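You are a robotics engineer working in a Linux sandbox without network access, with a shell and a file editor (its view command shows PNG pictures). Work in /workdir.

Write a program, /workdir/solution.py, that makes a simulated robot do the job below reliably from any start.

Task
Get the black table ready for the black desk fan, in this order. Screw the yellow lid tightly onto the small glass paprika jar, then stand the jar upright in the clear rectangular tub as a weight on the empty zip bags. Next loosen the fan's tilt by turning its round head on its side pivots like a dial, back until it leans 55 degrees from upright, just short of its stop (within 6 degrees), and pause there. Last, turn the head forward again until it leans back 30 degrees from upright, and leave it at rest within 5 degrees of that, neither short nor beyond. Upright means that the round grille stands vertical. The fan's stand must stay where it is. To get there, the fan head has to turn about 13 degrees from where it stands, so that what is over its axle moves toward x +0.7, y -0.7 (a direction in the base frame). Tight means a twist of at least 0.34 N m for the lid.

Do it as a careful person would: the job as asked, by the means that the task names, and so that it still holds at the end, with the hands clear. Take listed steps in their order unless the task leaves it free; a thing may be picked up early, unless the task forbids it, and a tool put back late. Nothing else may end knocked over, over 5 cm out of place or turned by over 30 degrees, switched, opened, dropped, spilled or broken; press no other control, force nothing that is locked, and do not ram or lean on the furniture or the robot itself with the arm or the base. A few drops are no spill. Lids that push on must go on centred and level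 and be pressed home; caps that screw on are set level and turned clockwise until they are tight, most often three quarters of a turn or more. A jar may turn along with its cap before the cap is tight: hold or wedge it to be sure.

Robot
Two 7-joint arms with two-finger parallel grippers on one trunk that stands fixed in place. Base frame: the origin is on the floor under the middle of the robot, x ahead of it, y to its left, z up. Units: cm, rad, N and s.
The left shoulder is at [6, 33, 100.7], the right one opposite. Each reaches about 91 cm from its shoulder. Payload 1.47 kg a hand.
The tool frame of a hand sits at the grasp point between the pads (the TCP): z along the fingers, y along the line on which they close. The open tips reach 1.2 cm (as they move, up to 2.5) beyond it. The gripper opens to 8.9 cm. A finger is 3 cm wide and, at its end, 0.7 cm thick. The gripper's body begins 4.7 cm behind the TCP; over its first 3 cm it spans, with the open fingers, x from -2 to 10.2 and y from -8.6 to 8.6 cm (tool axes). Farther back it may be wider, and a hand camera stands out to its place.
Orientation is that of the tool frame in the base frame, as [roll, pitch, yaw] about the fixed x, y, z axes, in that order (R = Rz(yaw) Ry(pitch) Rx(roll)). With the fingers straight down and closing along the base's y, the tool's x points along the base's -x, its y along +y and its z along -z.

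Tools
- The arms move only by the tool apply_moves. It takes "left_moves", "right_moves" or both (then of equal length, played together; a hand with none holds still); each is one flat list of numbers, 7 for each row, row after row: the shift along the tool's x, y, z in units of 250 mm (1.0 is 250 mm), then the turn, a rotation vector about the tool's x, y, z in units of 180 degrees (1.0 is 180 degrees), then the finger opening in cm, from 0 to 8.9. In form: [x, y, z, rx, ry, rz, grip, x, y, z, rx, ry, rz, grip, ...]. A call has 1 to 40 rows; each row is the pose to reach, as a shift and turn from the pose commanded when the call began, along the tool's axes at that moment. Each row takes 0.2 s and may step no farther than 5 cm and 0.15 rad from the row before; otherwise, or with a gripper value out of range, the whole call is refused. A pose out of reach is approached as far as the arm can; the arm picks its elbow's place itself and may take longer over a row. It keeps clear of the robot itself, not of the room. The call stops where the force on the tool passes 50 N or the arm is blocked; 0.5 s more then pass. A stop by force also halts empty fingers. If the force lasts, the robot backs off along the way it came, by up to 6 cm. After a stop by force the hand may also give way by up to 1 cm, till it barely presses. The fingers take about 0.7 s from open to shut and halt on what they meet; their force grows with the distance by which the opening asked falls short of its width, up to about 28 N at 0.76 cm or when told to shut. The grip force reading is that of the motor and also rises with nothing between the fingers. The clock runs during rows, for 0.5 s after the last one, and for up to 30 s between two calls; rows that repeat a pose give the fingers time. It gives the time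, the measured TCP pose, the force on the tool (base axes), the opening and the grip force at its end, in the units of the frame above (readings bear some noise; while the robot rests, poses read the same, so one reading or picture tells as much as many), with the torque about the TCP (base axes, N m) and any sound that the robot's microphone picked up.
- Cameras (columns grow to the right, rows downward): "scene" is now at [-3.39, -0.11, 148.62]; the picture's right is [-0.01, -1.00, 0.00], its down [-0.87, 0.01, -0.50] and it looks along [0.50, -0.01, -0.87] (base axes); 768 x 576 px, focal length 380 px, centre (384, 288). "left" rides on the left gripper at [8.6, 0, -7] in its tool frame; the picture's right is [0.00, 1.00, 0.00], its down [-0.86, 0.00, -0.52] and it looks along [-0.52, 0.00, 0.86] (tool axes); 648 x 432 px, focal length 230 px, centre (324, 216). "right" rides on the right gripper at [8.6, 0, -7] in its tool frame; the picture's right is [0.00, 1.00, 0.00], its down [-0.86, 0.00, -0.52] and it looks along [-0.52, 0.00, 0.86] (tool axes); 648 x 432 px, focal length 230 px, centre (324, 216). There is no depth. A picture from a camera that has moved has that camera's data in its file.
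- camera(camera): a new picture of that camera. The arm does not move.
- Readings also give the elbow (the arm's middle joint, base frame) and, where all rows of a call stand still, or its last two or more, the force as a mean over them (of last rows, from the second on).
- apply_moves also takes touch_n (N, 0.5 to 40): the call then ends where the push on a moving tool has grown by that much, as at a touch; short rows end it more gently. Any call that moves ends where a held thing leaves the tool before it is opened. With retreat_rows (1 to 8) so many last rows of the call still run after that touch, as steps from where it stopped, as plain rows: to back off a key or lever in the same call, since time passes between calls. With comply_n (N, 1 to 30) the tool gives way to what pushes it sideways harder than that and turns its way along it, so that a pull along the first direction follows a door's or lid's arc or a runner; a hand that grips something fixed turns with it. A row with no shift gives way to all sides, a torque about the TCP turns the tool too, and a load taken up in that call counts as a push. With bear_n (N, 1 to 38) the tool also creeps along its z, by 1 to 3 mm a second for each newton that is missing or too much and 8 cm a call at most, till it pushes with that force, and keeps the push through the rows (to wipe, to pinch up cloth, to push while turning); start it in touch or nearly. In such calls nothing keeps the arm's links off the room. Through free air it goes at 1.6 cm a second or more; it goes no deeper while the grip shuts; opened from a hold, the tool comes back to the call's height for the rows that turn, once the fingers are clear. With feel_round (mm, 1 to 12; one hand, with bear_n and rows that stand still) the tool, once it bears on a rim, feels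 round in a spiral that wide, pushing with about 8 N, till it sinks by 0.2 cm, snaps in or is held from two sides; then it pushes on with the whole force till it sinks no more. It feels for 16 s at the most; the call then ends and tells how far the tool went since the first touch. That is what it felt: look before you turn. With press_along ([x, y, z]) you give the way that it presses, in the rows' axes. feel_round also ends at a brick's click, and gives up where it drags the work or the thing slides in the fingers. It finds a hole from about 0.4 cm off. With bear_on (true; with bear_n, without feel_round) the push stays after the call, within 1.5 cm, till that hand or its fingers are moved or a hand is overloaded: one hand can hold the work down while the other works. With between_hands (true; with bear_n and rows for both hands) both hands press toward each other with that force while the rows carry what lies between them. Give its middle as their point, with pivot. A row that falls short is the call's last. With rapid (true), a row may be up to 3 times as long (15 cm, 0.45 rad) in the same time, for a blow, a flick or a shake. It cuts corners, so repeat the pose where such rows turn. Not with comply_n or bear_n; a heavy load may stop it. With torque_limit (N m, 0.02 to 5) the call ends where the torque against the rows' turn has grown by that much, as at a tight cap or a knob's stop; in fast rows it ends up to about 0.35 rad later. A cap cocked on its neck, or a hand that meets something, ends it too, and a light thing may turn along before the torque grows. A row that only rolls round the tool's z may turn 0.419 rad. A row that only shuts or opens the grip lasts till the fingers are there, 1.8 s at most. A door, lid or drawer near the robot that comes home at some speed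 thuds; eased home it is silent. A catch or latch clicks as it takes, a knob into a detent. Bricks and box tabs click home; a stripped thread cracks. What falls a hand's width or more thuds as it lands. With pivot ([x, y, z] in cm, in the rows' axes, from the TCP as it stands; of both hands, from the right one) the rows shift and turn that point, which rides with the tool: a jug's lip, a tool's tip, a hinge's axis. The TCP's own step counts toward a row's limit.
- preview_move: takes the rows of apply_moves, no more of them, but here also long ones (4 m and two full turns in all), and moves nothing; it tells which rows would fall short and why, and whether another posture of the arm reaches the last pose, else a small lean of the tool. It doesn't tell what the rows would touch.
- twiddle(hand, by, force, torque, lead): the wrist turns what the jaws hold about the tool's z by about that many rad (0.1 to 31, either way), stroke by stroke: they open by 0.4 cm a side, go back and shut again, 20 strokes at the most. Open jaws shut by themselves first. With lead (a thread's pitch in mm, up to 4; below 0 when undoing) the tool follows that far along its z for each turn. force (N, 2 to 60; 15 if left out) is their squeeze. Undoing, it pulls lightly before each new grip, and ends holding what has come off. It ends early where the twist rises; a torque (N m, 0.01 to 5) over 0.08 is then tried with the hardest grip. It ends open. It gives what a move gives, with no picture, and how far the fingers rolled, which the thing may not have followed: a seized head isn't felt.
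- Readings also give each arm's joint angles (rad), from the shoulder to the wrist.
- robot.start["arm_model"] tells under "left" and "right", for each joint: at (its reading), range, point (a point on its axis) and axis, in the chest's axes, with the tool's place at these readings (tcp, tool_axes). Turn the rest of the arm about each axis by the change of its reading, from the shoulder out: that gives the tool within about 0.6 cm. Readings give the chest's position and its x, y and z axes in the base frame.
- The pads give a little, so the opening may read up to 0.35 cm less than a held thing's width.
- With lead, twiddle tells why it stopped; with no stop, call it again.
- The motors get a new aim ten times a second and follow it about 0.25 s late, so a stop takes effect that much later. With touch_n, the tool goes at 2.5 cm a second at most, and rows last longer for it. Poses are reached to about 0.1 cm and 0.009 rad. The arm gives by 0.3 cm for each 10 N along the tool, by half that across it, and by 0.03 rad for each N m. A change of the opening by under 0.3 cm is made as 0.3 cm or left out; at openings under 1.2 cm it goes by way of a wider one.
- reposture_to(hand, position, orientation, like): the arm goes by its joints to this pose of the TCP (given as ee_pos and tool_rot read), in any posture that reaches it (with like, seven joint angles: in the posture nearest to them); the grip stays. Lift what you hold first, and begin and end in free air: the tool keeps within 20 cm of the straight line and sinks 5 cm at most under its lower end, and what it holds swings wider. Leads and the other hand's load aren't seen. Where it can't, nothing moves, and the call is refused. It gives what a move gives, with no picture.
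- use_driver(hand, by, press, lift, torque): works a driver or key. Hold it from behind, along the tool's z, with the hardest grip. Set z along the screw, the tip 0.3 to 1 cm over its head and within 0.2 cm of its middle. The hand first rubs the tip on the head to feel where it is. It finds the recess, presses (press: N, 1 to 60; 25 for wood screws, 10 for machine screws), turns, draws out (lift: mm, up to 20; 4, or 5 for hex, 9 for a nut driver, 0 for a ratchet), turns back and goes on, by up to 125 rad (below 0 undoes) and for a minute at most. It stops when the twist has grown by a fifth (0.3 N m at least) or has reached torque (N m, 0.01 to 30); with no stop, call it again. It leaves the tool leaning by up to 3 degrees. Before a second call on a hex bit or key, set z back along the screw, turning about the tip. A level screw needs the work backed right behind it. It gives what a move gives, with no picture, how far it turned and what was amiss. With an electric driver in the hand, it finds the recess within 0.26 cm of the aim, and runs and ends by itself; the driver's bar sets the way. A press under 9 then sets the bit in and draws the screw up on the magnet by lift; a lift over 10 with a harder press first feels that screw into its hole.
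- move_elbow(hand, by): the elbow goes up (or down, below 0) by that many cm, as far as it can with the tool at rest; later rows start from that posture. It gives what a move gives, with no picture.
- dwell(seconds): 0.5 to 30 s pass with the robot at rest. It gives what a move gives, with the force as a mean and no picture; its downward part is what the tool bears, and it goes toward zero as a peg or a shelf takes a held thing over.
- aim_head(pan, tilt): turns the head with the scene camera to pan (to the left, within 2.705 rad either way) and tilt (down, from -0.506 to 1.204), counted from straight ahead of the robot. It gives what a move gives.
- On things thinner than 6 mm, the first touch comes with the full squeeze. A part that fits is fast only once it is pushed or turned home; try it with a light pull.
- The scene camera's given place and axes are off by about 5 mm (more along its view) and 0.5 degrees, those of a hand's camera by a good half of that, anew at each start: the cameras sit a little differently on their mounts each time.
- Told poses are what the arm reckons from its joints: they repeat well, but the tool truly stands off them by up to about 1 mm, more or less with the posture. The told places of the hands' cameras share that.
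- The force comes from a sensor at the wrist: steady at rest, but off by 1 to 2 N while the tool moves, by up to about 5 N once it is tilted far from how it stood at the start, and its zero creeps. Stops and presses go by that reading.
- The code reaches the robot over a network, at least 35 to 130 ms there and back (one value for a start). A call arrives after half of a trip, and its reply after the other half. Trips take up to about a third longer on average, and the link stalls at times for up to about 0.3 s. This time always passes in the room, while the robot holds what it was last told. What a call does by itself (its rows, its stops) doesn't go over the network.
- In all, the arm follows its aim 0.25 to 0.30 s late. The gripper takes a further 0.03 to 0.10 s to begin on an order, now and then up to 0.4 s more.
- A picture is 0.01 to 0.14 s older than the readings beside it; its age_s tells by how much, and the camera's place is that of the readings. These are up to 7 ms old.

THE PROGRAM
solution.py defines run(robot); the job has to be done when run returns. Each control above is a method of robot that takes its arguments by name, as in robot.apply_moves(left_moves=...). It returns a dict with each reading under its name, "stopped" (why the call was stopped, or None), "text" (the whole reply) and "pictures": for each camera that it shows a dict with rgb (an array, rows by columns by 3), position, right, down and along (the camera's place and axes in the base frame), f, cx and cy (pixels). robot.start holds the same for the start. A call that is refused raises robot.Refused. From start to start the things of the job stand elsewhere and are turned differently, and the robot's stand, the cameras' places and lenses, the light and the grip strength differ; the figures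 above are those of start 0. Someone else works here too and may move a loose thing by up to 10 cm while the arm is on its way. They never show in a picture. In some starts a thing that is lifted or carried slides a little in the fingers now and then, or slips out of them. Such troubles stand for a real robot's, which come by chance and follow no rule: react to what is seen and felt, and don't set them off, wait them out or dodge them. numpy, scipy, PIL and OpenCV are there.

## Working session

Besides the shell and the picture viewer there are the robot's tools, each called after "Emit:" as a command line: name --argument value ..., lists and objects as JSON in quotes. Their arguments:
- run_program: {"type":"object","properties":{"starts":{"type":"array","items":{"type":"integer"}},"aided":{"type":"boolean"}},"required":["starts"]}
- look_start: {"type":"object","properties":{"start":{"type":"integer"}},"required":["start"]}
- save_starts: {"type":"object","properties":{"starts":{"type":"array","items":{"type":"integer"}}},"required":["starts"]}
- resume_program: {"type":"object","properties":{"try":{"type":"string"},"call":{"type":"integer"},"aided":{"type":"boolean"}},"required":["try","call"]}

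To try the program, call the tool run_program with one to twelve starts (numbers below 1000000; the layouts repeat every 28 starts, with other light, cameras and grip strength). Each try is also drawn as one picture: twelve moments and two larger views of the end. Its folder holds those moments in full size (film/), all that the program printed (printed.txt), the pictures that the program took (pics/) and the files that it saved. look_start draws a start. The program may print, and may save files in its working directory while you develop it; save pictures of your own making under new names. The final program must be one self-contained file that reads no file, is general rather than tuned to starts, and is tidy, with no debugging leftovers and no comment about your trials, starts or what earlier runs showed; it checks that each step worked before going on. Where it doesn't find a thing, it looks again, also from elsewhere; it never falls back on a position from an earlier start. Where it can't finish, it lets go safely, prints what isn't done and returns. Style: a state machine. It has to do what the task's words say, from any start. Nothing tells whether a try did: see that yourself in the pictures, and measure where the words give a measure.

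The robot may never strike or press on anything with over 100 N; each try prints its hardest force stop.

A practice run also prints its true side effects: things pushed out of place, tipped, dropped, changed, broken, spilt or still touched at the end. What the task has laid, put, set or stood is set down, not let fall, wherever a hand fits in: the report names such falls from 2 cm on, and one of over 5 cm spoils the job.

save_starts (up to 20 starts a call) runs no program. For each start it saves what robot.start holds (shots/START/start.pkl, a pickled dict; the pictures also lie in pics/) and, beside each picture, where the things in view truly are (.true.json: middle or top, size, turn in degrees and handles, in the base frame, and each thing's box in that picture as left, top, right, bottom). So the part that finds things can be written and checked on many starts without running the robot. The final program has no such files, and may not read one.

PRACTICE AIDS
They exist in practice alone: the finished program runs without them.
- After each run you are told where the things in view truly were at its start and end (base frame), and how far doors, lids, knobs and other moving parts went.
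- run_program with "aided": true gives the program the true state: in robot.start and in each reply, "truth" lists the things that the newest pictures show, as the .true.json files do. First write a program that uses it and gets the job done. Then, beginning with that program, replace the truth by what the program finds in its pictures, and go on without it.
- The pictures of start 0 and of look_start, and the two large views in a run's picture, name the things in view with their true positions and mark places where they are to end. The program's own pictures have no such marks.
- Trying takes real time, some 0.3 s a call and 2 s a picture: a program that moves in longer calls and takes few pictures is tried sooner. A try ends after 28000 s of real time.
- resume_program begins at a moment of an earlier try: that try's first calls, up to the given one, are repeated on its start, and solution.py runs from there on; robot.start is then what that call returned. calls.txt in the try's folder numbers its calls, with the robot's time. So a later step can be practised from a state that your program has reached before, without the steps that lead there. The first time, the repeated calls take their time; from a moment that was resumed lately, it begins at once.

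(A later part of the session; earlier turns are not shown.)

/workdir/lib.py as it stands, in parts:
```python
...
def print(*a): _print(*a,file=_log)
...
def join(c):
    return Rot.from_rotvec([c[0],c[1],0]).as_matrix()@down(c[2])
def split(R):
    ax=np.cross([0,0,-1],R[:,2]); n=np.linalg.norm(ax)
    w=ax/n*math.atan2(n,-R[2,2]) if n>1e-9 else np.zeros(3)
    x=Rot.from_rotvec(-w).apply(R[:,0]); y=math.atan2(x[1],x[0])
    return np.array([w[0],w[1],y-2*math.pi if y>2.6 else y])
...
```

```bash
cd /workdir && ls runs/ | tail -15; cat rep.py; cat lg.sh; ls runs/021_start76; cat runs/021_start76/printed.txt; cat runs/021_start76/log.txt; cat runs/021_start76/calls.txt | cut -c1-200
```

```text
020_start4
020_start45
020_start5
021_start56
021_start58
021_start59
021_start63
021_start64
021_start65
021_start66
021_start68
021_start70
021_start71
021_start76
021_start78
import sys,re,glob,ast,numpy as np
for r in sys.argv[1:]:
    L=open(r+'/log.txt').read().split('\n'); st=[]; mins={}; cur=''; ex=[]
    for l in L:
        if l.startswith('STATE'): cur=l.split()[1]; st.append(cur)
        m=re.match(r'   (pinpoint|spot) .*\] (\S+) (\S+)$',l)
        if m: k=cur[:9]+('S' if m[1]=='spot' else '')+m[3]; mins[k]=min(mins.get(k,9),float(m[2]))
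        m=re.match(r'   (tub|fan) .*\] (\S+)$',l)
        if m: mins[m[1]]=min(mins.get(m[1],9),float(m[2]))
        if l.startswith('SETBACK') or 'Error' in l: ex.append(cur+':'+l[:110])
        if l.startswith('   seated'): ex.append('seat'+l.split()[1])
        if l.startswith('   twists'): t=[float(x) for x in l[11:].strip('[] ').split()]; ex.append('tw%.2f/%d'%(max(t),len(t)))
        if l.startswith('   fan') and cur=='check_fan': ex.append('fan'+l.split(']')[0].split()[-1])
    nom='survey calibrate locate_jar pick_lid bring_lid hold_jar seat_lid screw_lid tighten_lid pick_jar place_jar check_fan tilt_back check_fan pause tilt_forward check_fan finish'.split()
    print(r.split('/')[-1],'nominal' if st==nom else ' '.join(st),'|',' '.join(ex),'|',' '.join('%s=%.2f'%kv for kv in mins.items() if kv[1]<0.36))
#!/bin/bash
# lg.sh run from to
grep -v ' pic ' $1/log.txt | awk "/$2/{f=1} f{print} /$3/{if(f&&!/$2/)exit}" | sed "s/hold_still\///; s/paprika //; s/stopped in row//; s/the commanded pose.*//; s/{'touch_n'/{t/" | cut -c1-${4:-150} | awk '{printf "%s%s", (/^ /?" |":"\n"), $0}' | tr -s ' ' | cut -c1-330; echo
004_survey_scene.pkl
006_survey_right.pkl
008_survey_right.pkl
010_survey_right.pkl
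calls.txt
film
film.png
log.txt
pics
printed.txt
solution.py
      T lid [35.0, -13.0, 72.9] 0 -90.0
      T paprika jar [32.1, -19.4, 77.0] 0 -109.0
      T clear tub [35.8, 21.5, 75.2] 0 -104.0
      T fan head [57.9, -14.3, 82.2] None 42.0
      T clear cup [57.7, 13.6, 79.5] 0 -90.0
STATE survey
1 reposture/park r  [40.03, -38.01, 105.99] yaw -0.50 F [0.0, 0.1, -0.1] Mz 0.0 w 8.89 ('q', [-0.2, -0.5, 0.0, 2.2, 0.0, 1.4, 0.3]) 
2 reposture/park l  [24.03, 49.97, 113.01] yaw 0.30 F [-0.1, 0.1, -0.1] Mz -0.01 w 8.89 ('q', [-0.3, -0.8, -0.2, 2.2, -0.2, 1.7, -0.2]) 
3 survey/_run_code r {'pan': -0.1, 'tilt': 1.0} [40.03, -38.01, 106.0] yaw -0.50 F [0.1, 0.1, -0.1] Mz -0.01 w 8.89  
4 pic 004_survey_scene
5 picture_from/look r  [43.37, -22.82, 103.03] yaw -1.81 F [0.1, 0.0, -0.2] Mz 0.01 w 8.89  
6 pic 006_survey_right
7 picture_from/look r  [44.42, 3.53, 102.09] yaw 1.80 F [0.1, -0.1, -0.3] Mz 0.0 w 8.89  
8 pic 008_survey_right
9 picture_from/look r  [35.36, -11.18, 102.51] yaw 2.59 F [0.1, -0.1, -0.3] Mz 0.0 w 8.89  
10 pic 010_survey_right
   spot [57.6 13.6 72. ] 0.58 0.3
   tub [35.2 20.8 -0.2] 0.36
1 4.2 s reposture_to
2 7.5 s reposture_to
3 8.7 s aim_head
4 8.7 s camera
5 11.9 s apply_moves
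6 12.0 s camera
7 19.0 s apply_moves
8 19.0 s camera
9 21.6 s apply_moves
10 21.7 s camera
```

```bash
cd /workdir && python rep.py runs/021_* | cut -c1-420; free -m; nproc
```

```text
021_start56 nominal | seat-0.04 tw0.52/7 fan42.17 fan55.41 fan30.88 | fan=0.35
021_start58 survey calibrate locate_jar pick_lid bring_lid hold_jar seat_lid screw_lid tighten_lid pick_jar place_jar recover survey pick_jar place_jar recover survey pick_jar pick_jar place_jar recover survey pick_jar pick_jar place_jar place_jar place_jar place_jar place_jar give_up | seat0.01 tw0.50/6 place_jar:SETBACK the tub is not in sight place_jar:SETBACK the right hand was stopped: stopped in row 13 (right h
021_start59 nominal | seat-0.07 tw0.51/6 fan42.17 fan55.92 fan32.43 | fan=0.35
021_start63 survey calibrate locate_jar pick_lid recover survey locate_jar pick_lid bring_lid hold_jar seat_lid screw_lid tighten_lid pick_jar place_jar check_fan tilt_back check_fan pause tilt_forward check_fan finish | pick_lid:SETBACK reposture_to was refused: it found no way there; nothing moved seat0.06 tw0.50/7 fan41.49 fan55.24 fan29.85 | tub=0.35 fan=0.35 surveyS0.23=0.31
021_start64 nominal | seat0.01 tw0.52/7 fan42.34 fan54.72 fan31.63 | tub=0.31
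021_start65 nominal | seat-0.01 tw0.53/7 fan41.83 fan55.92 fan29.85 | surveyS0.23=0.35
021_start66 nominal | seat-0.01 tw0.50/6 fan41.49 fan56.27 fan29.85 | tub=0.34
021_start68 survey calibrate locate_jar pick_lid bring_lid hold_jar seat_lid screw_lid tighten_lid pick_jar pick_jar place_jar check_fan tilt_back check_fan pause tilt_forward check_fan finish | seat-0.04 tw0.54/6 fan42.17 fan54.72 fan30.71 | 
021_start70 nominal | seat-0.11 tw0.50/6 fan42.17 fan55.07 fan32.15 | surveyS0.23=0.35
021_start71 survey calibrate locate_jar pick_lid recover survey locate_jar pick_lid bring_lid hold_jar seat_lid screw_lid tighten_lid pick_jar pick_jar place_jar check_fan tilt_back check_fan pause tilt_forward check_fan finish | pick_lid:SETBACK reposture_to was refused: it found no way there; nothing moved seat-0.26 tw0.50/6 fan42.17 fan55.58 fan30.37 | tub=0.33
021_start76 survey |  | 
021_start78 survey calibrate locate_jar pick_lid bring_lid hold_jar recover recover recover recover recover recover recover recover give_up | hold_jar:SETBACK the left hand does not reach [ 38.3 -18.3  93.3] recover:SETBACK reposture_to was refused: it found no way there; nothing moved recover:SETBACK reposture_to was refused: it found no way there; nothing moved recover:SETBACK reposture_to was refused: it found no 
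               total        used        free      shared  buff/cache   available
Mem:            3984         320        3730          13         115        3664
Swap:              0           0           0
2
```

```bash
cd /workdir && dmesg 2>/dev/null | tail -5; cat /sys/fs/cgroup/memory.events 2>/dev/null; cat /sys/fs/cgroup/memory.max 2>/dev/null; cat vv.py | head -30; cat dd.py | head -40; cat ds.py
```

```text
exec(open('src/00_head.py').read()); exec(open('src/10_vis.py').read())
note=lambda *a: LAST.__setitem__(0,a)
LAST=[0]
import ds,glob,numpy as np,re,cv2,math,pickle,functools
RUNS=sorted(glob.glob('runs/015_*')+glob.glob('runs/016_*'),key=lambda r:int(r.split('start')[1]))
@functools.lru_cache(None)
def first(run):
    k={}
    for f in sorted(glob.glob(run+'/*.pkl'))[:8]:
        for n,t in pickle.load(open(f,'rb'))['known'].items(): k.setdefault(n,t)
    return k
def pics(run,pat):
    out=[ds.load(f) for f in sorted(glob.glob(run+'/*.pkl')) if re.search(pat,f.split('/')[-1])]
    for d in out: d['known']={**first(run),**d['known']}
    return out
def foot(d,n):
    c=d['known'][n]['centre']; return np.array([c[0],c[1],72.0])
def num(r): return r.split('start')[1]
def heatimg(a,xs,ys,title,w=260,h=400,xt=0.5,yt=1):
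    im=cv2.applyColorMap(cv2.resize(np.clip(a/a.max()*255,0,255).astype(np.uint8)[::-1],(w,h),interpolation=cv2.INTER_LINEAR),cv2.COLORMAP_TURBO)
    for x in np.arange(np.ceil(xs[0]/xt)*xt,xs[-1],xt):
        u=int((x-xs[0])/(xs[-1]-xs[0])*w); cv2.line(im,(u,h-6),(u,h),(255,255,255)); cv2.putText(im,'%g'%x,(u-8,h-8),0,0.35,(255,255,255))
    for y in np.arange(np.ceil(ys[0]/yt)*yt,ys[-1],yt):
        u=int(h-(y-ys[0])/(ys[-1]-ys[0])*h); cv2.line(im,(0,u),(6,u),(255,255,255)); cv2.putText(im,'%g'%y,(8,u+4),0,0.35,(255,255,255))
    cv2.putText(im,title+' %.2f'%a.max(),(25,12),0,0.42,(255,255,255)); return cv2.copyMakeBorder(im,2,2,2,2,0)
def runpic(f):
    import json
    j=json.load(open(f[:-4]+'.json')); j=j.get('camera',j) if 'position' not in j else j
    p={k:np.array(v) for k,v in j.items()}; p['rgb']=cv2.imread(f)[...,::-1]; return {'pic':p,'cam':f[:-4].split('_')[-1],'name':f.split('/')[-1]}
import pickle,glob,cv2,numpy as np,os,sys
def load(f):
    d=pickle.load(open(f,'rb')); p=d['pic']
    if 'png' in d: p['rgb']=cv2.imdecode(d['png'],1)
    d['name']=os.path.basename(f)[:-4]; d['cam']=d['name'].split('_')[-1]; d['file']=f
    return d
def sheet(ims,cols,out='v/a.png'):
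    h=max(i.shape[0] for i in ims);w=max(i.shape[1] for i in ims)
    ims=[cv2.copyMakeBorder(i,0,h-i.shape[0],0,w-i.shape[1],0) for i in ims]
    while len(ims)%cols: ims.append(ims[0]*0)
    cv2.imwrite(out,np.vstack([np.hstack(ims[k:k+cols]) for k in range(0,len(ims),cols)]))
def label(i,t):
    i=np.ascontiguousarray(i); cv2.putText(i,t,(3,14),0,0.45,(0,255,255),1); return i
if __name__=='__main__':
    cols=int(sys.argv[1]);sc=float(sys.argv[2]);ims=[]
    for f in sys.argv[3:]:
        d=load(f); i=d['pic']['rgb'][...,::-1]
        ims.append(label(cv2.resize((255*(i/255.)**0.75).astype(np.uint8),(int(648*sc),int(432*sc)),interpolation=cv2.INTER_AREA),d['name']))
    sheet(ims,cols)
def pr(p,P):
    d=np.asarray(P,float)-p['position']; z=d@p['along']
    return np.stack([p['cx']+p['f']*(d@p['right'])/z,p['cy']+p['f']*(d@p['down'])/z],-1)
def cut(d,P,half,size,curves=(),gamma=0.7):
    p=d['pic']; c=pr(p,P); half=half*p['f']/((np.asarray(P)-p['position'])@p['along']); s=size/2/half
    M=np.array([[s,0,size/2-s*c[0]],[0,s,size/2-s*c[1]]])
    im=cv2.warpAffine(np.ascontiguousarray(p['rgb'][...,::-1]),M,(size,size),flags=cv2.INTER_CUBIC)
    im=(255*(im/255.)**gamma).astype(np.uint8)
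    cols=[(0,0,255),(0,255,0),(255,128,0),(0,255,255),(255,0,255),(255,255,0)]
    for k,Q in enumerate(curves):
        for q in np.atleast_2d(pr(p,Q))@M[:,:2].T+M[:,2]: cv2.circle(im,(int(q[0]*16),int(q[1]*16)),12,cols[k%6],-1,cv2.LINE_AA,4)
    return im
```

```bash
cd /workdir && ./lg.sh runs/021_start78 'STATE pick_lid' 'STATE give_up' 220 | head -60
```

```text
STATE pick_lid
24 move/ready_left l [34.99, 27.96, 109.97] yaw -0.50 F [0.0, 0.4, 0.3] Mz 0.0 w 7.01 
25 reposture/ready_left l [39.99, 15.97, 101.98] yaw 0.10 F [0.7, -0.2, 0.1] Mz 0.03 w 7.01 ('q', [0.9, -0.7, 0.0, 2.9, -1.7, 0.9, 2.2]) 
26 picture_from/pick_lid r [39.97, -17.92, 90.0] yaw 2.72 F [0.7, -0.4, 0.3] Mz 0.0 w 6.0 | pinpoint [ 40.01 -17.89 72. ] 0.88 0.3
28 picture_from/pick_lid r [39.89, -17.85, 80.0] yaw 2.72 F [0.3, -0.2, 0.2] Mz 0.02 w 6.0 | pinpoint [ 39.9 -17.92 72. ] 0.79 0.3
30 lower_freely/pick_lid r {t: 4} [40.07, -17.93, 74.58] yaw 2.72 F [-0.2, -0.2, 0.1] Mz 0.01 w 6.0 
31 set_grip r [40.09, -17.94, 74.61] yaw 2.72 F [0.1, -0.1, 0.1] Mz 0.01 w 3.92 | T lid [40.0, -17.9, 72.9] 0 -90.0 | depth 2.9 0.64
STATE bring_lid
33 rise/bring_lid r [40.1, -17.92, 86.69] yaw 2.72 F [0.2, 0.1, -0.4] Mz 0.01 w 3.92 | T lid [40.1, -17.9, 85.0] 0 -90.0
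34 move/bring_lid r [48.68, -16.92, 89.97] yaw 0.73 F [0.0, -0.3, 0.3] Mz -0.01 w 3.92 | T lid [48.7, -16.9, 88.3] 0 156.0
STATE hold_jar
35 move/hold_jar l [38.52, -15.31, 93.92] yaw 0.13 F [0.3, -0.5, 0.2] Mz 0.09 w 7.01 | T lid [48.7, -17.0, 88.3] 0 156.0
36 move/hold_jar l [38.51, -15.32, 93.97] yaw 0.13 F [0.2, -0.5, 0.2] Mz 0.08 w 7.01 | T lid [48.7, -16.9, 88.3] 0 156.0
37 move/hold_jar l [38.5, -15.31, 93.98] yaw 0.13 F [0.3, -0.3, 0.3] Mz 0.05 w 7.01 
SETBACK the left hand does not reach [ 38.3 -18.3 93.3]
STATE recover
38 put_back/withdraw r [40.03, -15.97, 90.58] yaw 2.57 F [5.3, 5.3, -4.2] Mz -0.95 w 3.92 STOP 16 (right hand): the force on the tool passed its limit at 54 N (the readings are from after the stop) (hand on the other | T lid [40.0, -16.1, 88.9] 4 -99.0
39 put_back/withdraw r {t: 3} [40.07, -15.86, 90.39] yaw 2.56 F [2.0, 1.2, -0.8] Mz -0.3 w 3.92 STOP 1 (right hand): the force on the tool changed by as much as was asked (hand on the other arm); | T lid [40.1, -15.9, 88.7] 4 -99.0
40 set_grip r [40.13, -15.68, 90.34] yaw 2.55 F [3.9, 6.2, -4.2] Mz -0.63 w 5.63 heard: thud | T lid [37.8, -12.6, 72.9] 180 172.0
41 rise/withdraw r [39.78, -16.46, 94.83] yaw 2.53 F [-0.2, 0.7, -1.1] Mz 0.01 w 5.92 STOP 4 (left hand): the force on the tool passed its limit at 85 N (the readings are from after the stop) (hand on the other arm); 
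42 rise/park r [39.72, -16.69, 102.2] yaw 2.54 F [0.5, -0.2, -0.3] Mz 0.0 w 5.92 
SETBACK reposture_to was refused: it found no way there; nothing moved
STATE recover
43 rise/withdraw r [39.79, -16.63, 102.99] yaw 2.54 F [0.3, 0.1, -0.1] Mz 0.0 w 8.88 
SETBACK reposture_to was refused: it found no way there; nothing moved
STATE recover
SETBACK reposture_to was refused: it found no way there; nothing moved
STATE recover
SETBACK reposture_to was refused: it found no way there; nothing moved
STATE recover
SETBACK reposture_to was refused: it found no way there; nothing moved
STATE recover
SETBACK reposture_to was refused: it found no way there; nothing moved
STATE recover
SETBACK reposture_to was refused: it found no way there; nothing moved
STATE recover
SETBACK reposture_to was refused: it found no way there; nothing moved
STATE give_up
```

View /workdir/runs/021_start78/film.png

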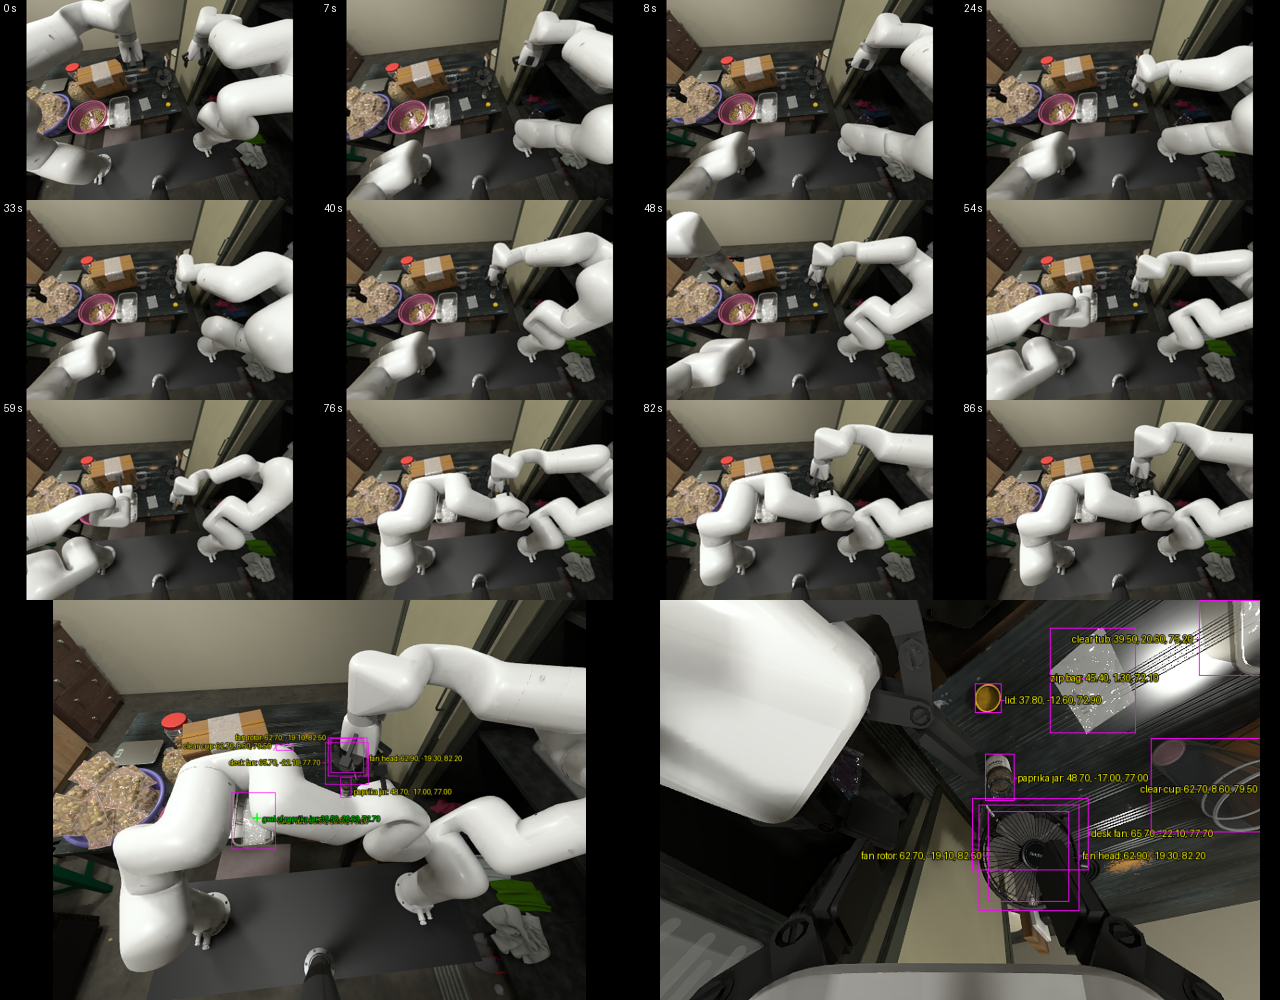

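```bash
cd /workdir && ./lg.sh runs/021_start58 'STATE pick_jar' 'STATE give_up' 200 | head -75; cat clr.py
```

```text
STATE pick_jar | tub [40. 25.6 0. ] 0.61
80 picture_from/pick_jar r [46.25, -10.71, 93.02] yaw -1.39 F [-0.2, 0.3, -0.3] Mz 0.02 w 6.53 | pinpoint [ 46.34 -10.58 72. ] 0.62 0.25
82 picture_from/pick_jar r [46.12, -10.7, 86.01] yaw -1.39 F [-0.3, 0.1, -0.1] Mz 0.01 w 6.53 | pinpoint [ 46.28 -10.46 72. ] 0.56 0.25
84 lower_freely/pick_jar r {t: 4} [46.22, -10.68, 78.51] yaw -1.39 F [-0.3, 0.5, -0.3] Mz 0.02 w 6.53 
85 set_grip r [46.24, -10.68, 78.55] yaw -1.39 F [-0.8, 0.4, -0.3] Mz 0.02 w 4.22 | T lid [46.2, -10.6, 81.5] 0 -133.0 | T jar [46.2, -10.6, 77.0] 0 117.0
STATE place_jar
86 move/place_jar r [46.22, -10.68, 87.78] yaw -1.39 F [-0.6, 0.5, -1.6] Mz 0.0 w 4.22 | T lid [46.2, -10.6, 90.7] 1 -133.0 | T jar [46.2, -10.6, 86.2] 1 117.0
87 move/place_jar r [39.95, 25.63, 87.75] yaw 0.00 F [-0.4, 0.0, -1.5] Mz 0.01 w 4.22 | T lid [39.8, 25.6, 90.6] 1 -53.0 | T jar [39.8, 25.6, 86.2] 1 -163.0 | T lid [39.8, 25.5, 90.7] 1 -53.0 | T lid [39.9, 25.5, 90.7] 1 -53.0 | T jar [39.9, 25.6, 86.2] 1 -163.0 | tub [39.2 25.6 0. ] 0.21
SETBACK the tub is not in sight
STATE recover
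90 put_back/withdraw r [46.13, -10.77, 87.8] yaw -1.40 F [-0.5, 0.3, -1.8] Mz 0.0 w 4.15 | T lid [46.1, -10.7, 90.5] 0 -135.0 | T jar [46.1, -10.7, 86.0] 0 115.0
91 put_back/withdraw r {t: 3} [46.2, -10.7, 78.74] yaw -1.39 F [-0.8, -0.2, 0.5] Mz 0.02 w 4.15 STOP 3 (right hand): the force on the tool changed by as much as was asked; | T lid [46.2, -10.6, 81.5] 0 -135.0 | T jar [46.2, -10.6, 77.0] 0 115.0
92 set_grip r [46.2, -10.7, 78.74] yaw -1.39 F [-0.5, 0.0, -0.1] Mz 0.01 w 6.12 
93 let_go/withdraw r [46.15, -10.61, 85.76] yaw -1.39 F [-0.7, 0.2, -0.1] Mz 0.0 w 6.12 
94 rise/withdraw r [46.18, -10.58, 103.04] yaw -1.39 F [-0.5, 0.8, -0.4] Mz 0.01 w 6.12 
95 reposture/park r [39.96, -37.97, 105.9] yaw -0.50 F [-0.5, 0.4, -0.1] Mz 0.01 w 6.12 ('q', [-0.2, -0.5, 0.0, 2.2, 0.0, 1.4, 0.3]) 
96 reposture/park l [23.98, 50.0, 113.06] yaw 0.30 F [-0.2, 0.1, -0.1] Mz -0.02 w 6.09 ('q', [-0.3, -0.8, -0.2, 2.2, -0.2, 1.7, -0.2]) 
STATE survey
98 picture_from/look r [36.11, -18.93, 100.43] yaw -1.52 F [-0.3, 0.2, -0.2] Mz 0.0 w 8.87 
100 picture_from/look r [47.1, -9.18, 100.83] yaw 0.59 F [-0.5, -0.2, -0.2] Mz -0.01 w 8.87 
102 picture_from/look r [40.29, 0.32, 101.64] yaw 2.30 F [-0.4, 0.0, -0.3] Mz 0.01 w 8.87 | spot [62.8 13.6 72. ] 0.34 0.3 | tub [39.2 26.4 0. ] 0.43 | fan [ 62.8 -14. -0.8 42.97] 0.38 | spot [ 46. -10.8 72. ] 0.54 0.25
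STATE pick_jar | tub [40. 25.6 0. ] 0.61
105 picture_from/pick_jar r [46.02, -10.82, 92.97] yaw -1.39 F [-0.6, 0.1, -0.3] Mz 0.01 w 6.49 | pinpoint [ 46.19 -10.66 72. ] 0.62 0.25
107 picture_from/pick_jar r [45.93, -10.76, 86.0] yaw -1.39 F [-0.3, -0.2, -0.1] Mz 0.01 w 6.49 | pinpoint [ 46.16 -10.55 72. ] 0.56 0.25
109 lower_freely/pick_jar r {t: 4} [46.08, -10.79, 78.61] yaw -1.39 F [-0.6, 0.1, -0.3] Mz 0.01 w 6.49 
110 set_grip r [46.08, -10.8, 78.63] yaw -1.39 F [-0.6, -0.3, -0.4] Mz 0.01 w 4.15 | T lid [46.1, -10.7, 81.5] 0 -135.0 | T jar [46.1, -10.7, 77.0] 0 115.0
STATE place_jar
111 move/place_jar r [46.04, -10.81, 87.68] yaw -1.39 F [-0.4, -0.2, -1.6] Mz 0.01 w 3.88 | T lid [46.0, -10.8, 85.7] 1 -135.0 | T jar [46.1, -10.7, 81.2] 1 115.0
112 move/place_jar r [41.16, 19.77, 87.69] yaw -0.23 F [-0.5, 0.1, -0.1] Mz 0.01 w 0.0 STOP 13 (right hand): the held thing left the tool; | T lid [41.9, 14.4, 81.5] 0 -81.0 | T jar [41.9, 14.4, 77.0] 0 169.0
SETBACK the right hand was stopped: 13 (right hand): the held thing left the tool; 
STATE recover
113 let_go/withdraw r [41.17, 19.78, 94.73] yaw -0.23 F [-0.6, -0.1, -0.1] Mz 0.01 w 0.0 
114 rise/withdraw r [41.11, 19.75, 102.88] yaw -0.23 F [-0.2, -0.1, -0.8] Mz 0.0 w 0.0 
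115 reposture/park r [40.08, -37.96, 105.99] yaw -0.50 F [-0.2, -0.2, -0.5] Mz 0.01 w 0.0 ('q', [-0.2, -0.5, 0.0, 2.2, 0.0, 1.4, 0.3]) 
116 reposture/park l [24.0, 50.02, 113.03] yaw 0.30 F [0.2, -0.1, 0.2] Mz 0.0 w 6.09 ('q', [-0.3, -0.8, -0.2, 2.2, -0.2, 1.7, -0.2]) 
STATE survey
118 picture_from/look r [43.24, -22.9, 103.03] yaw -1.80 F [-0.4, -0.2, 0.0] Mz -0.01 w 8.87 
120 picture_from/look r [44.46, 3.49, 101.98] yaw 1.80 F [-0.3, -0.3, -0.3] Mz 0.02 w 8.87 
122 picture_from/look r [35.46, -11.14, 102.62] yaw 2.59 F [-0.4, 0.1, -0.2] Mz 0.0 w 8.87 | spot [62.8 13.6 72. ] 0.55 0.3 | tub [40. 26.4 0. ] 0.33 | fan [ 62.8 -14. -0.8 42.97] 0.38 | spot [42. 14.8 72. ] 0.5 0.25
STATE pick_jar | tub [40. 25.6 0. ] 0.61
125 picture_from/pick_jar r [42.09, 14.76, 92.95] yaw 1.52 F [-0.9, -0.3, -0.1] Mz 0.02 w 6.49 | pinpoint [41.88 14.49 72. ] 0.66 0.25
STATE pick_jar | tub [40. 25.6 0. ] 0.48
128 picture_from/pick_jar r [41.84, 14.44, 92.94] yaw 1.52 F [-0.6, -0.2, -0.3] Mz 0.01 w 6.49 | pinpoint [41.88 14.51 72. ] 0.67 0.25
130 picture_from/pick_jar r [41.83, 14.55, 86.03] yaw 1.53 F [0.0, -0.4, 0.0] Mz 0.01 w 6.49 | pinpoint [41.86 14.44 72. ] 0.6 0.25
132 lower_freely/pick_jar r {t: 4} [41.87, 14.46, 78.61] yaw 1.53 F [-0.4, -0.3, 0.1] Mz 0.02 w 6.49 
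133 set_grip r [41.88, 14.44, 78.62] yaw 1.53 F [-0.5, -0.2, -0.2] Mz 0.01 w 4.25 
STATE place_jar
134 move/place_jar r [41.86, 14.48, 87.73] yaw 1.53 F [-0.3, -0.5, -1.8] Mz 0.0 w 4.25 | T lid [41.9, 14.5, 90.6] 0 -81.0 | T jar [41.9, 14.5, 86.1] 0 169.0
135 move/place_jar r [40.09, 25.62, 87.66] yaw -0.00 F [-0.4, -0.3, -1.7] Mz 0.01 w 3.84 | T lid [39.1, 25.6, 87.4] 2 -175.0 | T jar [38.9, 25.6, 82.9] 2 75.0 | tub [39.2 25.6 0. ] 0.34
138 place_jar r {t: 4} [40.04, 25.66, 82.38] yaw -0.00 F [-0.2, -0.5, 0.2] Mz 0.01 w 3.84 STOP 2 (right hand): the force on the tool changed by as much as was asked; | T lid [39.1, 25.6, 82.1] 2 -175.0 | T jar [38.9, 25.7, 77.6] 2 75.0
SETBACK the jar did not come down on the bags
STATE recover
139 rise/put_back r [40.02, 25.56, 87.56] yaw -0.00 F [-0.4, -0.2, -1.9] Mz 0.0 w 3.84 | T lid [39.0, 25.5, 87.3] 2 -175.0 | T jar [38.9, 25.6, 82.8] 2 75.0
140 put_back/withdraw r [41.78, 14.51, 87.57] yaw 1.53 F [-0.3, -0.3, -2.0] Mz 0.01 w 3.84 | T lid [41.8, 13.5, 87.3] 2 -87.0 | T jar [41.7, 13.4, 82.8] 2 163.0 | T clear tub [40.8, 17.9, 75.2] 0 -81.0
141 put_back/withdraw r {t: 3} [41.87, 14.47, 82.29] yaw 1.53 F [-0.1, -0.3, 0.4] Mz 0.02 w 3.84 STOP 2 (right hand): the force on the tool changed by as much as was asked; | T lid [41.9, 13.5, 82.0] 2 -88.0 | T jar [41.8, 13.4, 77.5] 2 163.0 | T clear tub [40.9, 17.4, 75.2] 0 -81.0
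142 set_grip r [41.87, 14.39, 82.32] yaw 1.53 F [-0.3, -0.1, -0.2] Mz 0.01 w 5.88 | T lid [42.0, 13.0, 82.0] 2 -87.0 | T jar [41.9, 13.1, 77.5] 2 163.0 | T clear tub [40.9, 17.3, 75.2] 0 -81.0
143 let_go/withdraw r [41.88, 14.39, 89.27] yaw 1.53 F [-0.6, -0.2, -0.5] Mz 0.01 w 5.88 | T lid [41.9, 13.0, 82.0] 2 -87.0 | T jar [41.9, 13.2, 77.5] 2 163.0
144 rise/withdraw r [41.86, 14.39, 103.0] yaw 1.53 F [-0.6, -0.4, -0.5] Mz 0.0 w 5.88 
145 reposture/park r [40.09, -37.94, 106.06] yaw -0.50 F [-0.2, -0.1, 0.0] Mz 0.01 w 5.88 ('q', [-0.2, -0.5, 0.0, 2.2, 0.0, 1.4, 0.3]) 
146 reposture/park l [24.0, 50.02, 113.03] yaw 0.30 F [0.1, 0.1, -0.1] Mz 0.0 w 6.09 ('q', [-0.3, -0.8, -0.2, 2.2, -0.2, 1.7, -0.2]) 
STATE survey
148 picture_from/look r [36.18, -18.84, 100.41] yaw -1.52 F [-0.3, -0.2, -0.2] Mz 0.03 w 8.87 
150 picture_from/look r [47.09, -9.3, 100.81] yaw 0.59 F [-0.4, -0.2, -0.2] Mz -0.01 w 8.87 
152 picture_from/look r [40.24, 0.33, 101.68] yaw 2.29 F [-0.2, -0.3, -0.2] Mz 0.01 w 8.87 | spot [62.8 13.6 72. ] 0.34 0.3 | tub [40.8 17.6 0.2] 0.52 | fan [ 62.8 -14. -0.8 42.97] 0.38 | spot [42. 13.6 72. ] 0.54 0.25
STATE pick_jar | tub [41.6 17.6 0.2] 0.65
155 picture_from/pick_jar r [42.08, 13.6, 92.98] yaw -1.39 F [-0.4, -0.3, -0.2] Mz 0.02 w 6.49 | pinpoint [41.81 13.29 72. ] 0.62 0.25
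STATE pick_jar | tub [41.6 17.6 0.2] 0.59
158 picture_from/pick_jar r [41.79, 13.26, 93.0] yaw -1.38 F [-0.4, 0.0, -0.3] Mz 0.01 w 6.49 | pinpoint [41.82 13.27 72. ] 0.62 0.25
160 picture_from/pick_jar r [41.83, 13.25, 86.02] yaw -1.39 F [-0.4, -0.3, -0.2] Mz 0.01 w 6.49 | pinpoint [41.81 13.54 72. ] 0.54 0.25
162 lower_freely/pick_jar r {t: 4} [41.77, 13.29, 78.54] yaw -1.39 F [-0.2, -0.3, -0.1] Mz 0.01 w 6.49 
163 set_grip r [41.78, 13.33, 78.61] yaw -1.39 F [-0.3, -0.2, -0.3] Mz 0.0 w 4.28 | T jar [41.9, 13.1, 77.5] 2 163.0
STATE place_jar
164 move/place_jar r [41.78, 13.38, 87.74] yaw -1.39 F [-0.3, -0.1, -2.0] Mz 0.01 w 4.28 | T lid [41.9, 13.1, 91.1] 1 -87.0 | T jar [41.8, 13.2, 86.6] 1 163.0
165 move/place_jar r [41.63, 17.61, 87.69] yaw 0.20 F [0.0, -0.2, -2.1] Mz 0.01 w 4.28 | T lid [42.0, 17.7, 91.0] 2 4.0 | T jar [41.8, 17.6, 86.6] 2 -106.0 | T jar [41.8, 17.6, 86.5] 2 -106.0 | tub [39.2 16.8 0.2] 0.32
import json,glob
exec(open('src/00_head.py').read()); exec(open('src/10_vis.py').read()); exec(open('src/20_body.py').read()); exec(open('src/30_job.py').read())
L=[]
def note(*a): L.append(a)
class R: start={}
for s in range(28):
    T={}
    for k in (s,s+28):
      for f in glob.glob('shots/%d/pics/*.true.json'%k):
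        d=json.load(open(f)); d=d if isinstance(d,list) else d.get('things',d)
        for t in d: T.setdefault(t['name'],t)
    if 'paprika jar' not in T or 'fan head' not in T: print(s,'missing',[n for n in('paprika jar','fan head') if n not in T]); continue
    j=Job(R); t=T['fan head']; j.fan=Fan(np.array(t['pivot']),azimuth(t['axis'])-math.pi/2,0.733); sh=j.fan.pivot-[62.66,-24.03,82.6]
    j.cup=np.array([62.7,3.6,72])+sh; t=T.get('clear tub',{'centre':np.array([39.5,15.6,0])+sh,'yaw':-89}); j.tub=Tub(at_height(t['centre'],72),math.radians(t['yaw'])%math.pi-math.pi/2)
    j.jar=at_height(T['paprika jar']['centre'],72); lid=np.array([40,-23,72])+sh
    j.free_side(); pts=np.vstack([j.obstacles(),jar_outline(j.jar)]); y=j.free_yaw(lid+UP*2.65,6,pts); y2=j.free_yaw(j.jar+UP*6.6,6.5,j.obstacles())
    print(s,np.round(sh[:2]),'jar',j.jar[:2],'tub',np.round(j.tub.middle-sh,0)[:2],L[-1][1:],'lid room %.1f'%clearance(lid+UP*2.65,down(y),6,pts),'jar room %.1f'%clearance(j.jar+UP*6.6,down(y2),6.5,j.obstacles()))
    if s in (4,17,5,9):
        st=bearing('left',j.jar); ys=np.arange(-1.4,1.5,0.2)
        print('   psi ',' '.join('%4.1f'%y for y in ys))
        for nm,pts in (('cup',cup_outline(j.cup)),('fan',j.fan.outline())): print('   '+nm,' ',' '.join('%4.1f'%clearance(j.jar+UP*11,down(y),5.4,pts) for y in ys))
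        print('   left',' '.join('%.2f:%.1f'%(st+d,min(clearance(p-a[:,2]*b,a,7.0,j.obstacles()) for b in (0,4,8) for p,a in [j.side_grasp(st+d)])) for d in np.arange(0.35,1.2,0.1)))
```

View /workdir/runs/021_start58/film.png

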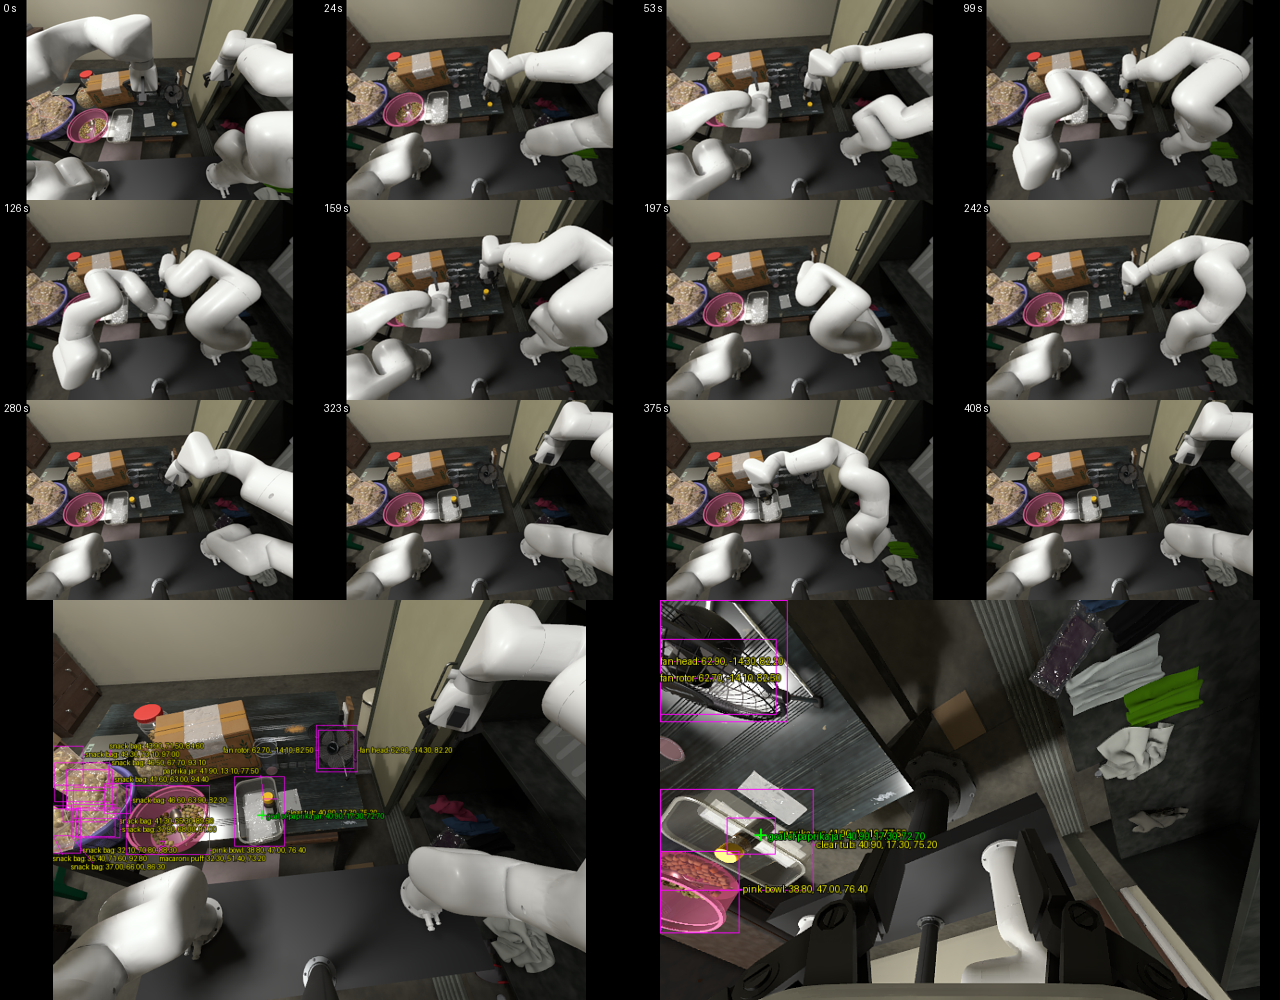

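```bash
cd /workdir && cat > slip2.py <<'E'
import sys,re,glob,numpy as np
for r in sorted(glob.glob('runs/01[4-9]_*')+glob.glob('runs/0[2-9]*_*')) if len(sys.argv)<2 else sys.argv[1:]:
    try: L=open(r+'/log.txt').read().split('\n')
    except: continue
    cur='';tcp=None;out={};w=None
    for l in L:
        if l.startswith('STATE'): cur=l.split()[1]
        m=re.match(r'\d+ (\S+) r .*?\[([-\d., ]+)\] yaw .* w ([\d.]+)',l)
        if m: tcp=np.array(eval(m[2]));w=float(m[3])
        m=re.match(r'      T (lid|paprika jar) \[([-\d., ]+)\] (\S+)',l)
        if m and tcp is not None and 3.5<w<4.5:
            p=np.array(eval(m[2]));d=p-tcp
            if m[1]=='lid' and cur in('bring_lid','hold_jar','lift_lid','carry_lid'): out.setdefault('lid',[]).append((round(np.hypot(*d[:2]),1),round(d[2],1),m[3]))
            if m[1]!='lid' and cur in('place_jar','carry_jar'): out.setdefault('jar',[]).append((round(np.hypot(*d[:2]),1),round(d[2],1),m[3]))
    s=''
    for k,v in out.items():
        z=[x[1] for x in v]; s+=' %s dz %.1f..%.1f dxy %.1f tilt %s'%(k,min(z),max(z),max(x[0] for x in v),max(int(x[2]) for x in v))
    if 'left the tool' in '\n'.join(L): s+=' LEFT'
    print(r.split('/')[1],s)
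E
python slip2.py
```

```text
014_start0  lid dz -1.8..-1.7 dxy 0.1 tilt 0 jar dz -1.7..-1.6 dxy 0.1 tilt 0
015_start1  lid dz -1.8..-1.7 dxy 0.1 tilt 0 jar dz -1.6..-1.5 dxy 0.1 tilt 0
015_start10  lid dz -1.3..-0.8 dxy 0.1 tilt 0 jar dz -1.6..-1.6 dxy 0.2 tilt 0
015_start12  lid dz -1.7..-1.7 dxy 0.1 tilt 1 jar dz -1.7..-1.6 dxy 0.2 tilt 0
015_start17  lid dz -1.8..-1.8 dxy 0.1 tilt 0 jar dz -5.1..-5.0 dxy 0.1 tilt 0
015_start2  lid dz -1.8..-1.7 dxy 0.1 tilt 0 jar dz -1.6..-1.6 dxy 0.0 tilt 0
015_start20  lid dz -1.8..-1.7 dxy 0.1 tilt 0 jar dz -1.6..-1.6 dxy 0.1 tilt 0
015_start3  lid dz -1.8..-1.7 dxy 0.1 tilt 0 jar dz -1.6..-1.6 dxy 0.0 tilt 0 LEFT
015_start4  lid dz -1.7..-1.5 dxy 0.1 tilt 0 jar dz -4.8..-4.8 dxy 0.1 tilt 1
015_start5  lid dz -1.7..-1.6 dxy 0.1 tilt 0 jar dz -3.6..-1.6 dxy 0.4 tilt 45
015_start7  lid dz -1.7..-1.7 dxy 0.1 tilt 0 jar dz -1.6..-1.5 dxy 0.1 tilt 0
016_start11  lid dz -1.8..-1.8 dxy 0.1 tilt 0
016_start13  lid dz -1.8..-1.8 dxy 0.0 tilt 0
016_start15  lid dz -1.7..-1.7 dxy 0.1 tilt 0
016_start16  lid dz -1.7..-1.7 dxy 0.1 tilt 0
016_start19  lid dz -1.5..-1.3 dxy 0.1 tilt 0
016_start32  lid dz -1.9..-1.9 dxy 0.1 tilt 0
016_start45  LEFT
016_start6  lid dz -1.8..-1.8 dxy 0.0 tilt 0
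016_start8  lid dz -1.8..-1.8 dxy 0.1 tilt 1
016_start9  lid dz -1.7..-1.7 dxy 0.1 tilt 0
017_start15 
018_start18  lid dz -1.8..-1.8 dxy 0.1 tilt 0 jar dz -1.7..-1.6 dxy 0.2 tilt 0
020_start101  lid dz -1.8..-1.8 dxy 0.2 tilt 1 jar dz -1.7..-1.6 dxy 0.1 tilt 0
020_start4  lid dz -1.7..-1.7 dxy 0.1 tilt 0 jar dz -1.8..-1.7 dxy 0.1 tilt 0
020_start45  lid dz -1.7..-1.4 dxy 0.1 tilt 0 jar dz -1.7..-1.6 dxy 0.2 tilt 0
020_start5  lid dz -1.7..-1.7 dxy 0.1 tilt 0 jar dz -1.6..-1.5 dxy 0.1 tilt 0
021_start56  lid dz -1.8..-1.8 dxy 0.2 tilt 0 jar dz -1.7..-1.6 dxy 0.2 tilt 1
021_start58  lid dz -1.8..-1.5 dxy 0.1 tilt 1 jar dz -6.5..-1.1 dxy 1.2 tilt 2 LEFT
021_start59  lid dz -1.8..-1.8 dxy 0.1 tilt 0 jar dz -1.7..-1.6 dxy 0.2 tilt 0
021_start63  lid dz -1.8..-1.7 dxy 0.1 tilt 0 jar dz -1.7..-1.6 dxy 0.1 tilt 0
021_start64  lid dz -1.8..-1.8 dxy 0.1 tilt 0 jar dz -1.6..-1.6 dxy 0.1 tilt 0
021_start65  lid dz -1.8..-1.7 dxy 0.1 tilt 1 jar dz -1.8..-1.7 dxy 0.1 tilt 0
021_start66  lid dz -1.7..-1.7 dxy 0.1 tilt 0 jar dz -1.6..-1.6 dxy 0.4 tilt 1
021_start68  lid dz -1.7..-1.6 dxy 0.1 tilt 0 jar dz -1.6..-1.6 dxy 0.2 tilt 1
021_start70  lid dz -1.8..-1.7 dxy 0.1 tilt 0 jar dz -1.7..-1.6 dxy 0.1 tilt 0
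021_start71  lid dz -1.6..-1.5 dxy 0.2 tilt 0 jar dz -1.6..-1.6 dxy 0.1 tilt 0
021_start76 
021_start78  lid dz -1.7..-1.7 dxy 0.1 tilt 0
```

```bash
cd /workdir && sed -n '/^8[4-7] \|^1[01][0-9] \|^13[3-8] /p' runs/021_start58/calls.txt | tr '\n' ';'; python ds.py 3 0.66 runs/021_start58/08[89]*.pkl runs/021_start58/13[67]*.pkl runs/021_start58/16[67]*.pkl
```

```text
84 178.0 s apply_moves;85 180.2 s apply_moves;86 181.9 s apply_moves;87 186.0 s apply_moves;100 215.1 s apply_moves;101 215.3 s camera;102 219.5 s apply_moves;103 219.8 s camera;104 227.8 s camera;105 235.9 s apply_moves;106 236.2 s camera;107 237.9 s apply_moves;108 238.2 s camera;109 242.2 s apply_moves;110 244.2 s apply_moves;111 245.8 s apply_moves;112 249.2 s apply_moves;113 250.6 s apply_moves;114 252.0 s apply_moves;115 255.2 s reposture_to;116 256.4 s reposture_to;117 256.7 s camera;118 261.0 s apply_moves;119 261.3 s camera;133 295.4 s apply_moves;134 297.0 s apply_moves;135 300.6 s apply_moves;136 301.1 s camera;137 301.5 s camera;138 306.3 s apply_moves;
```

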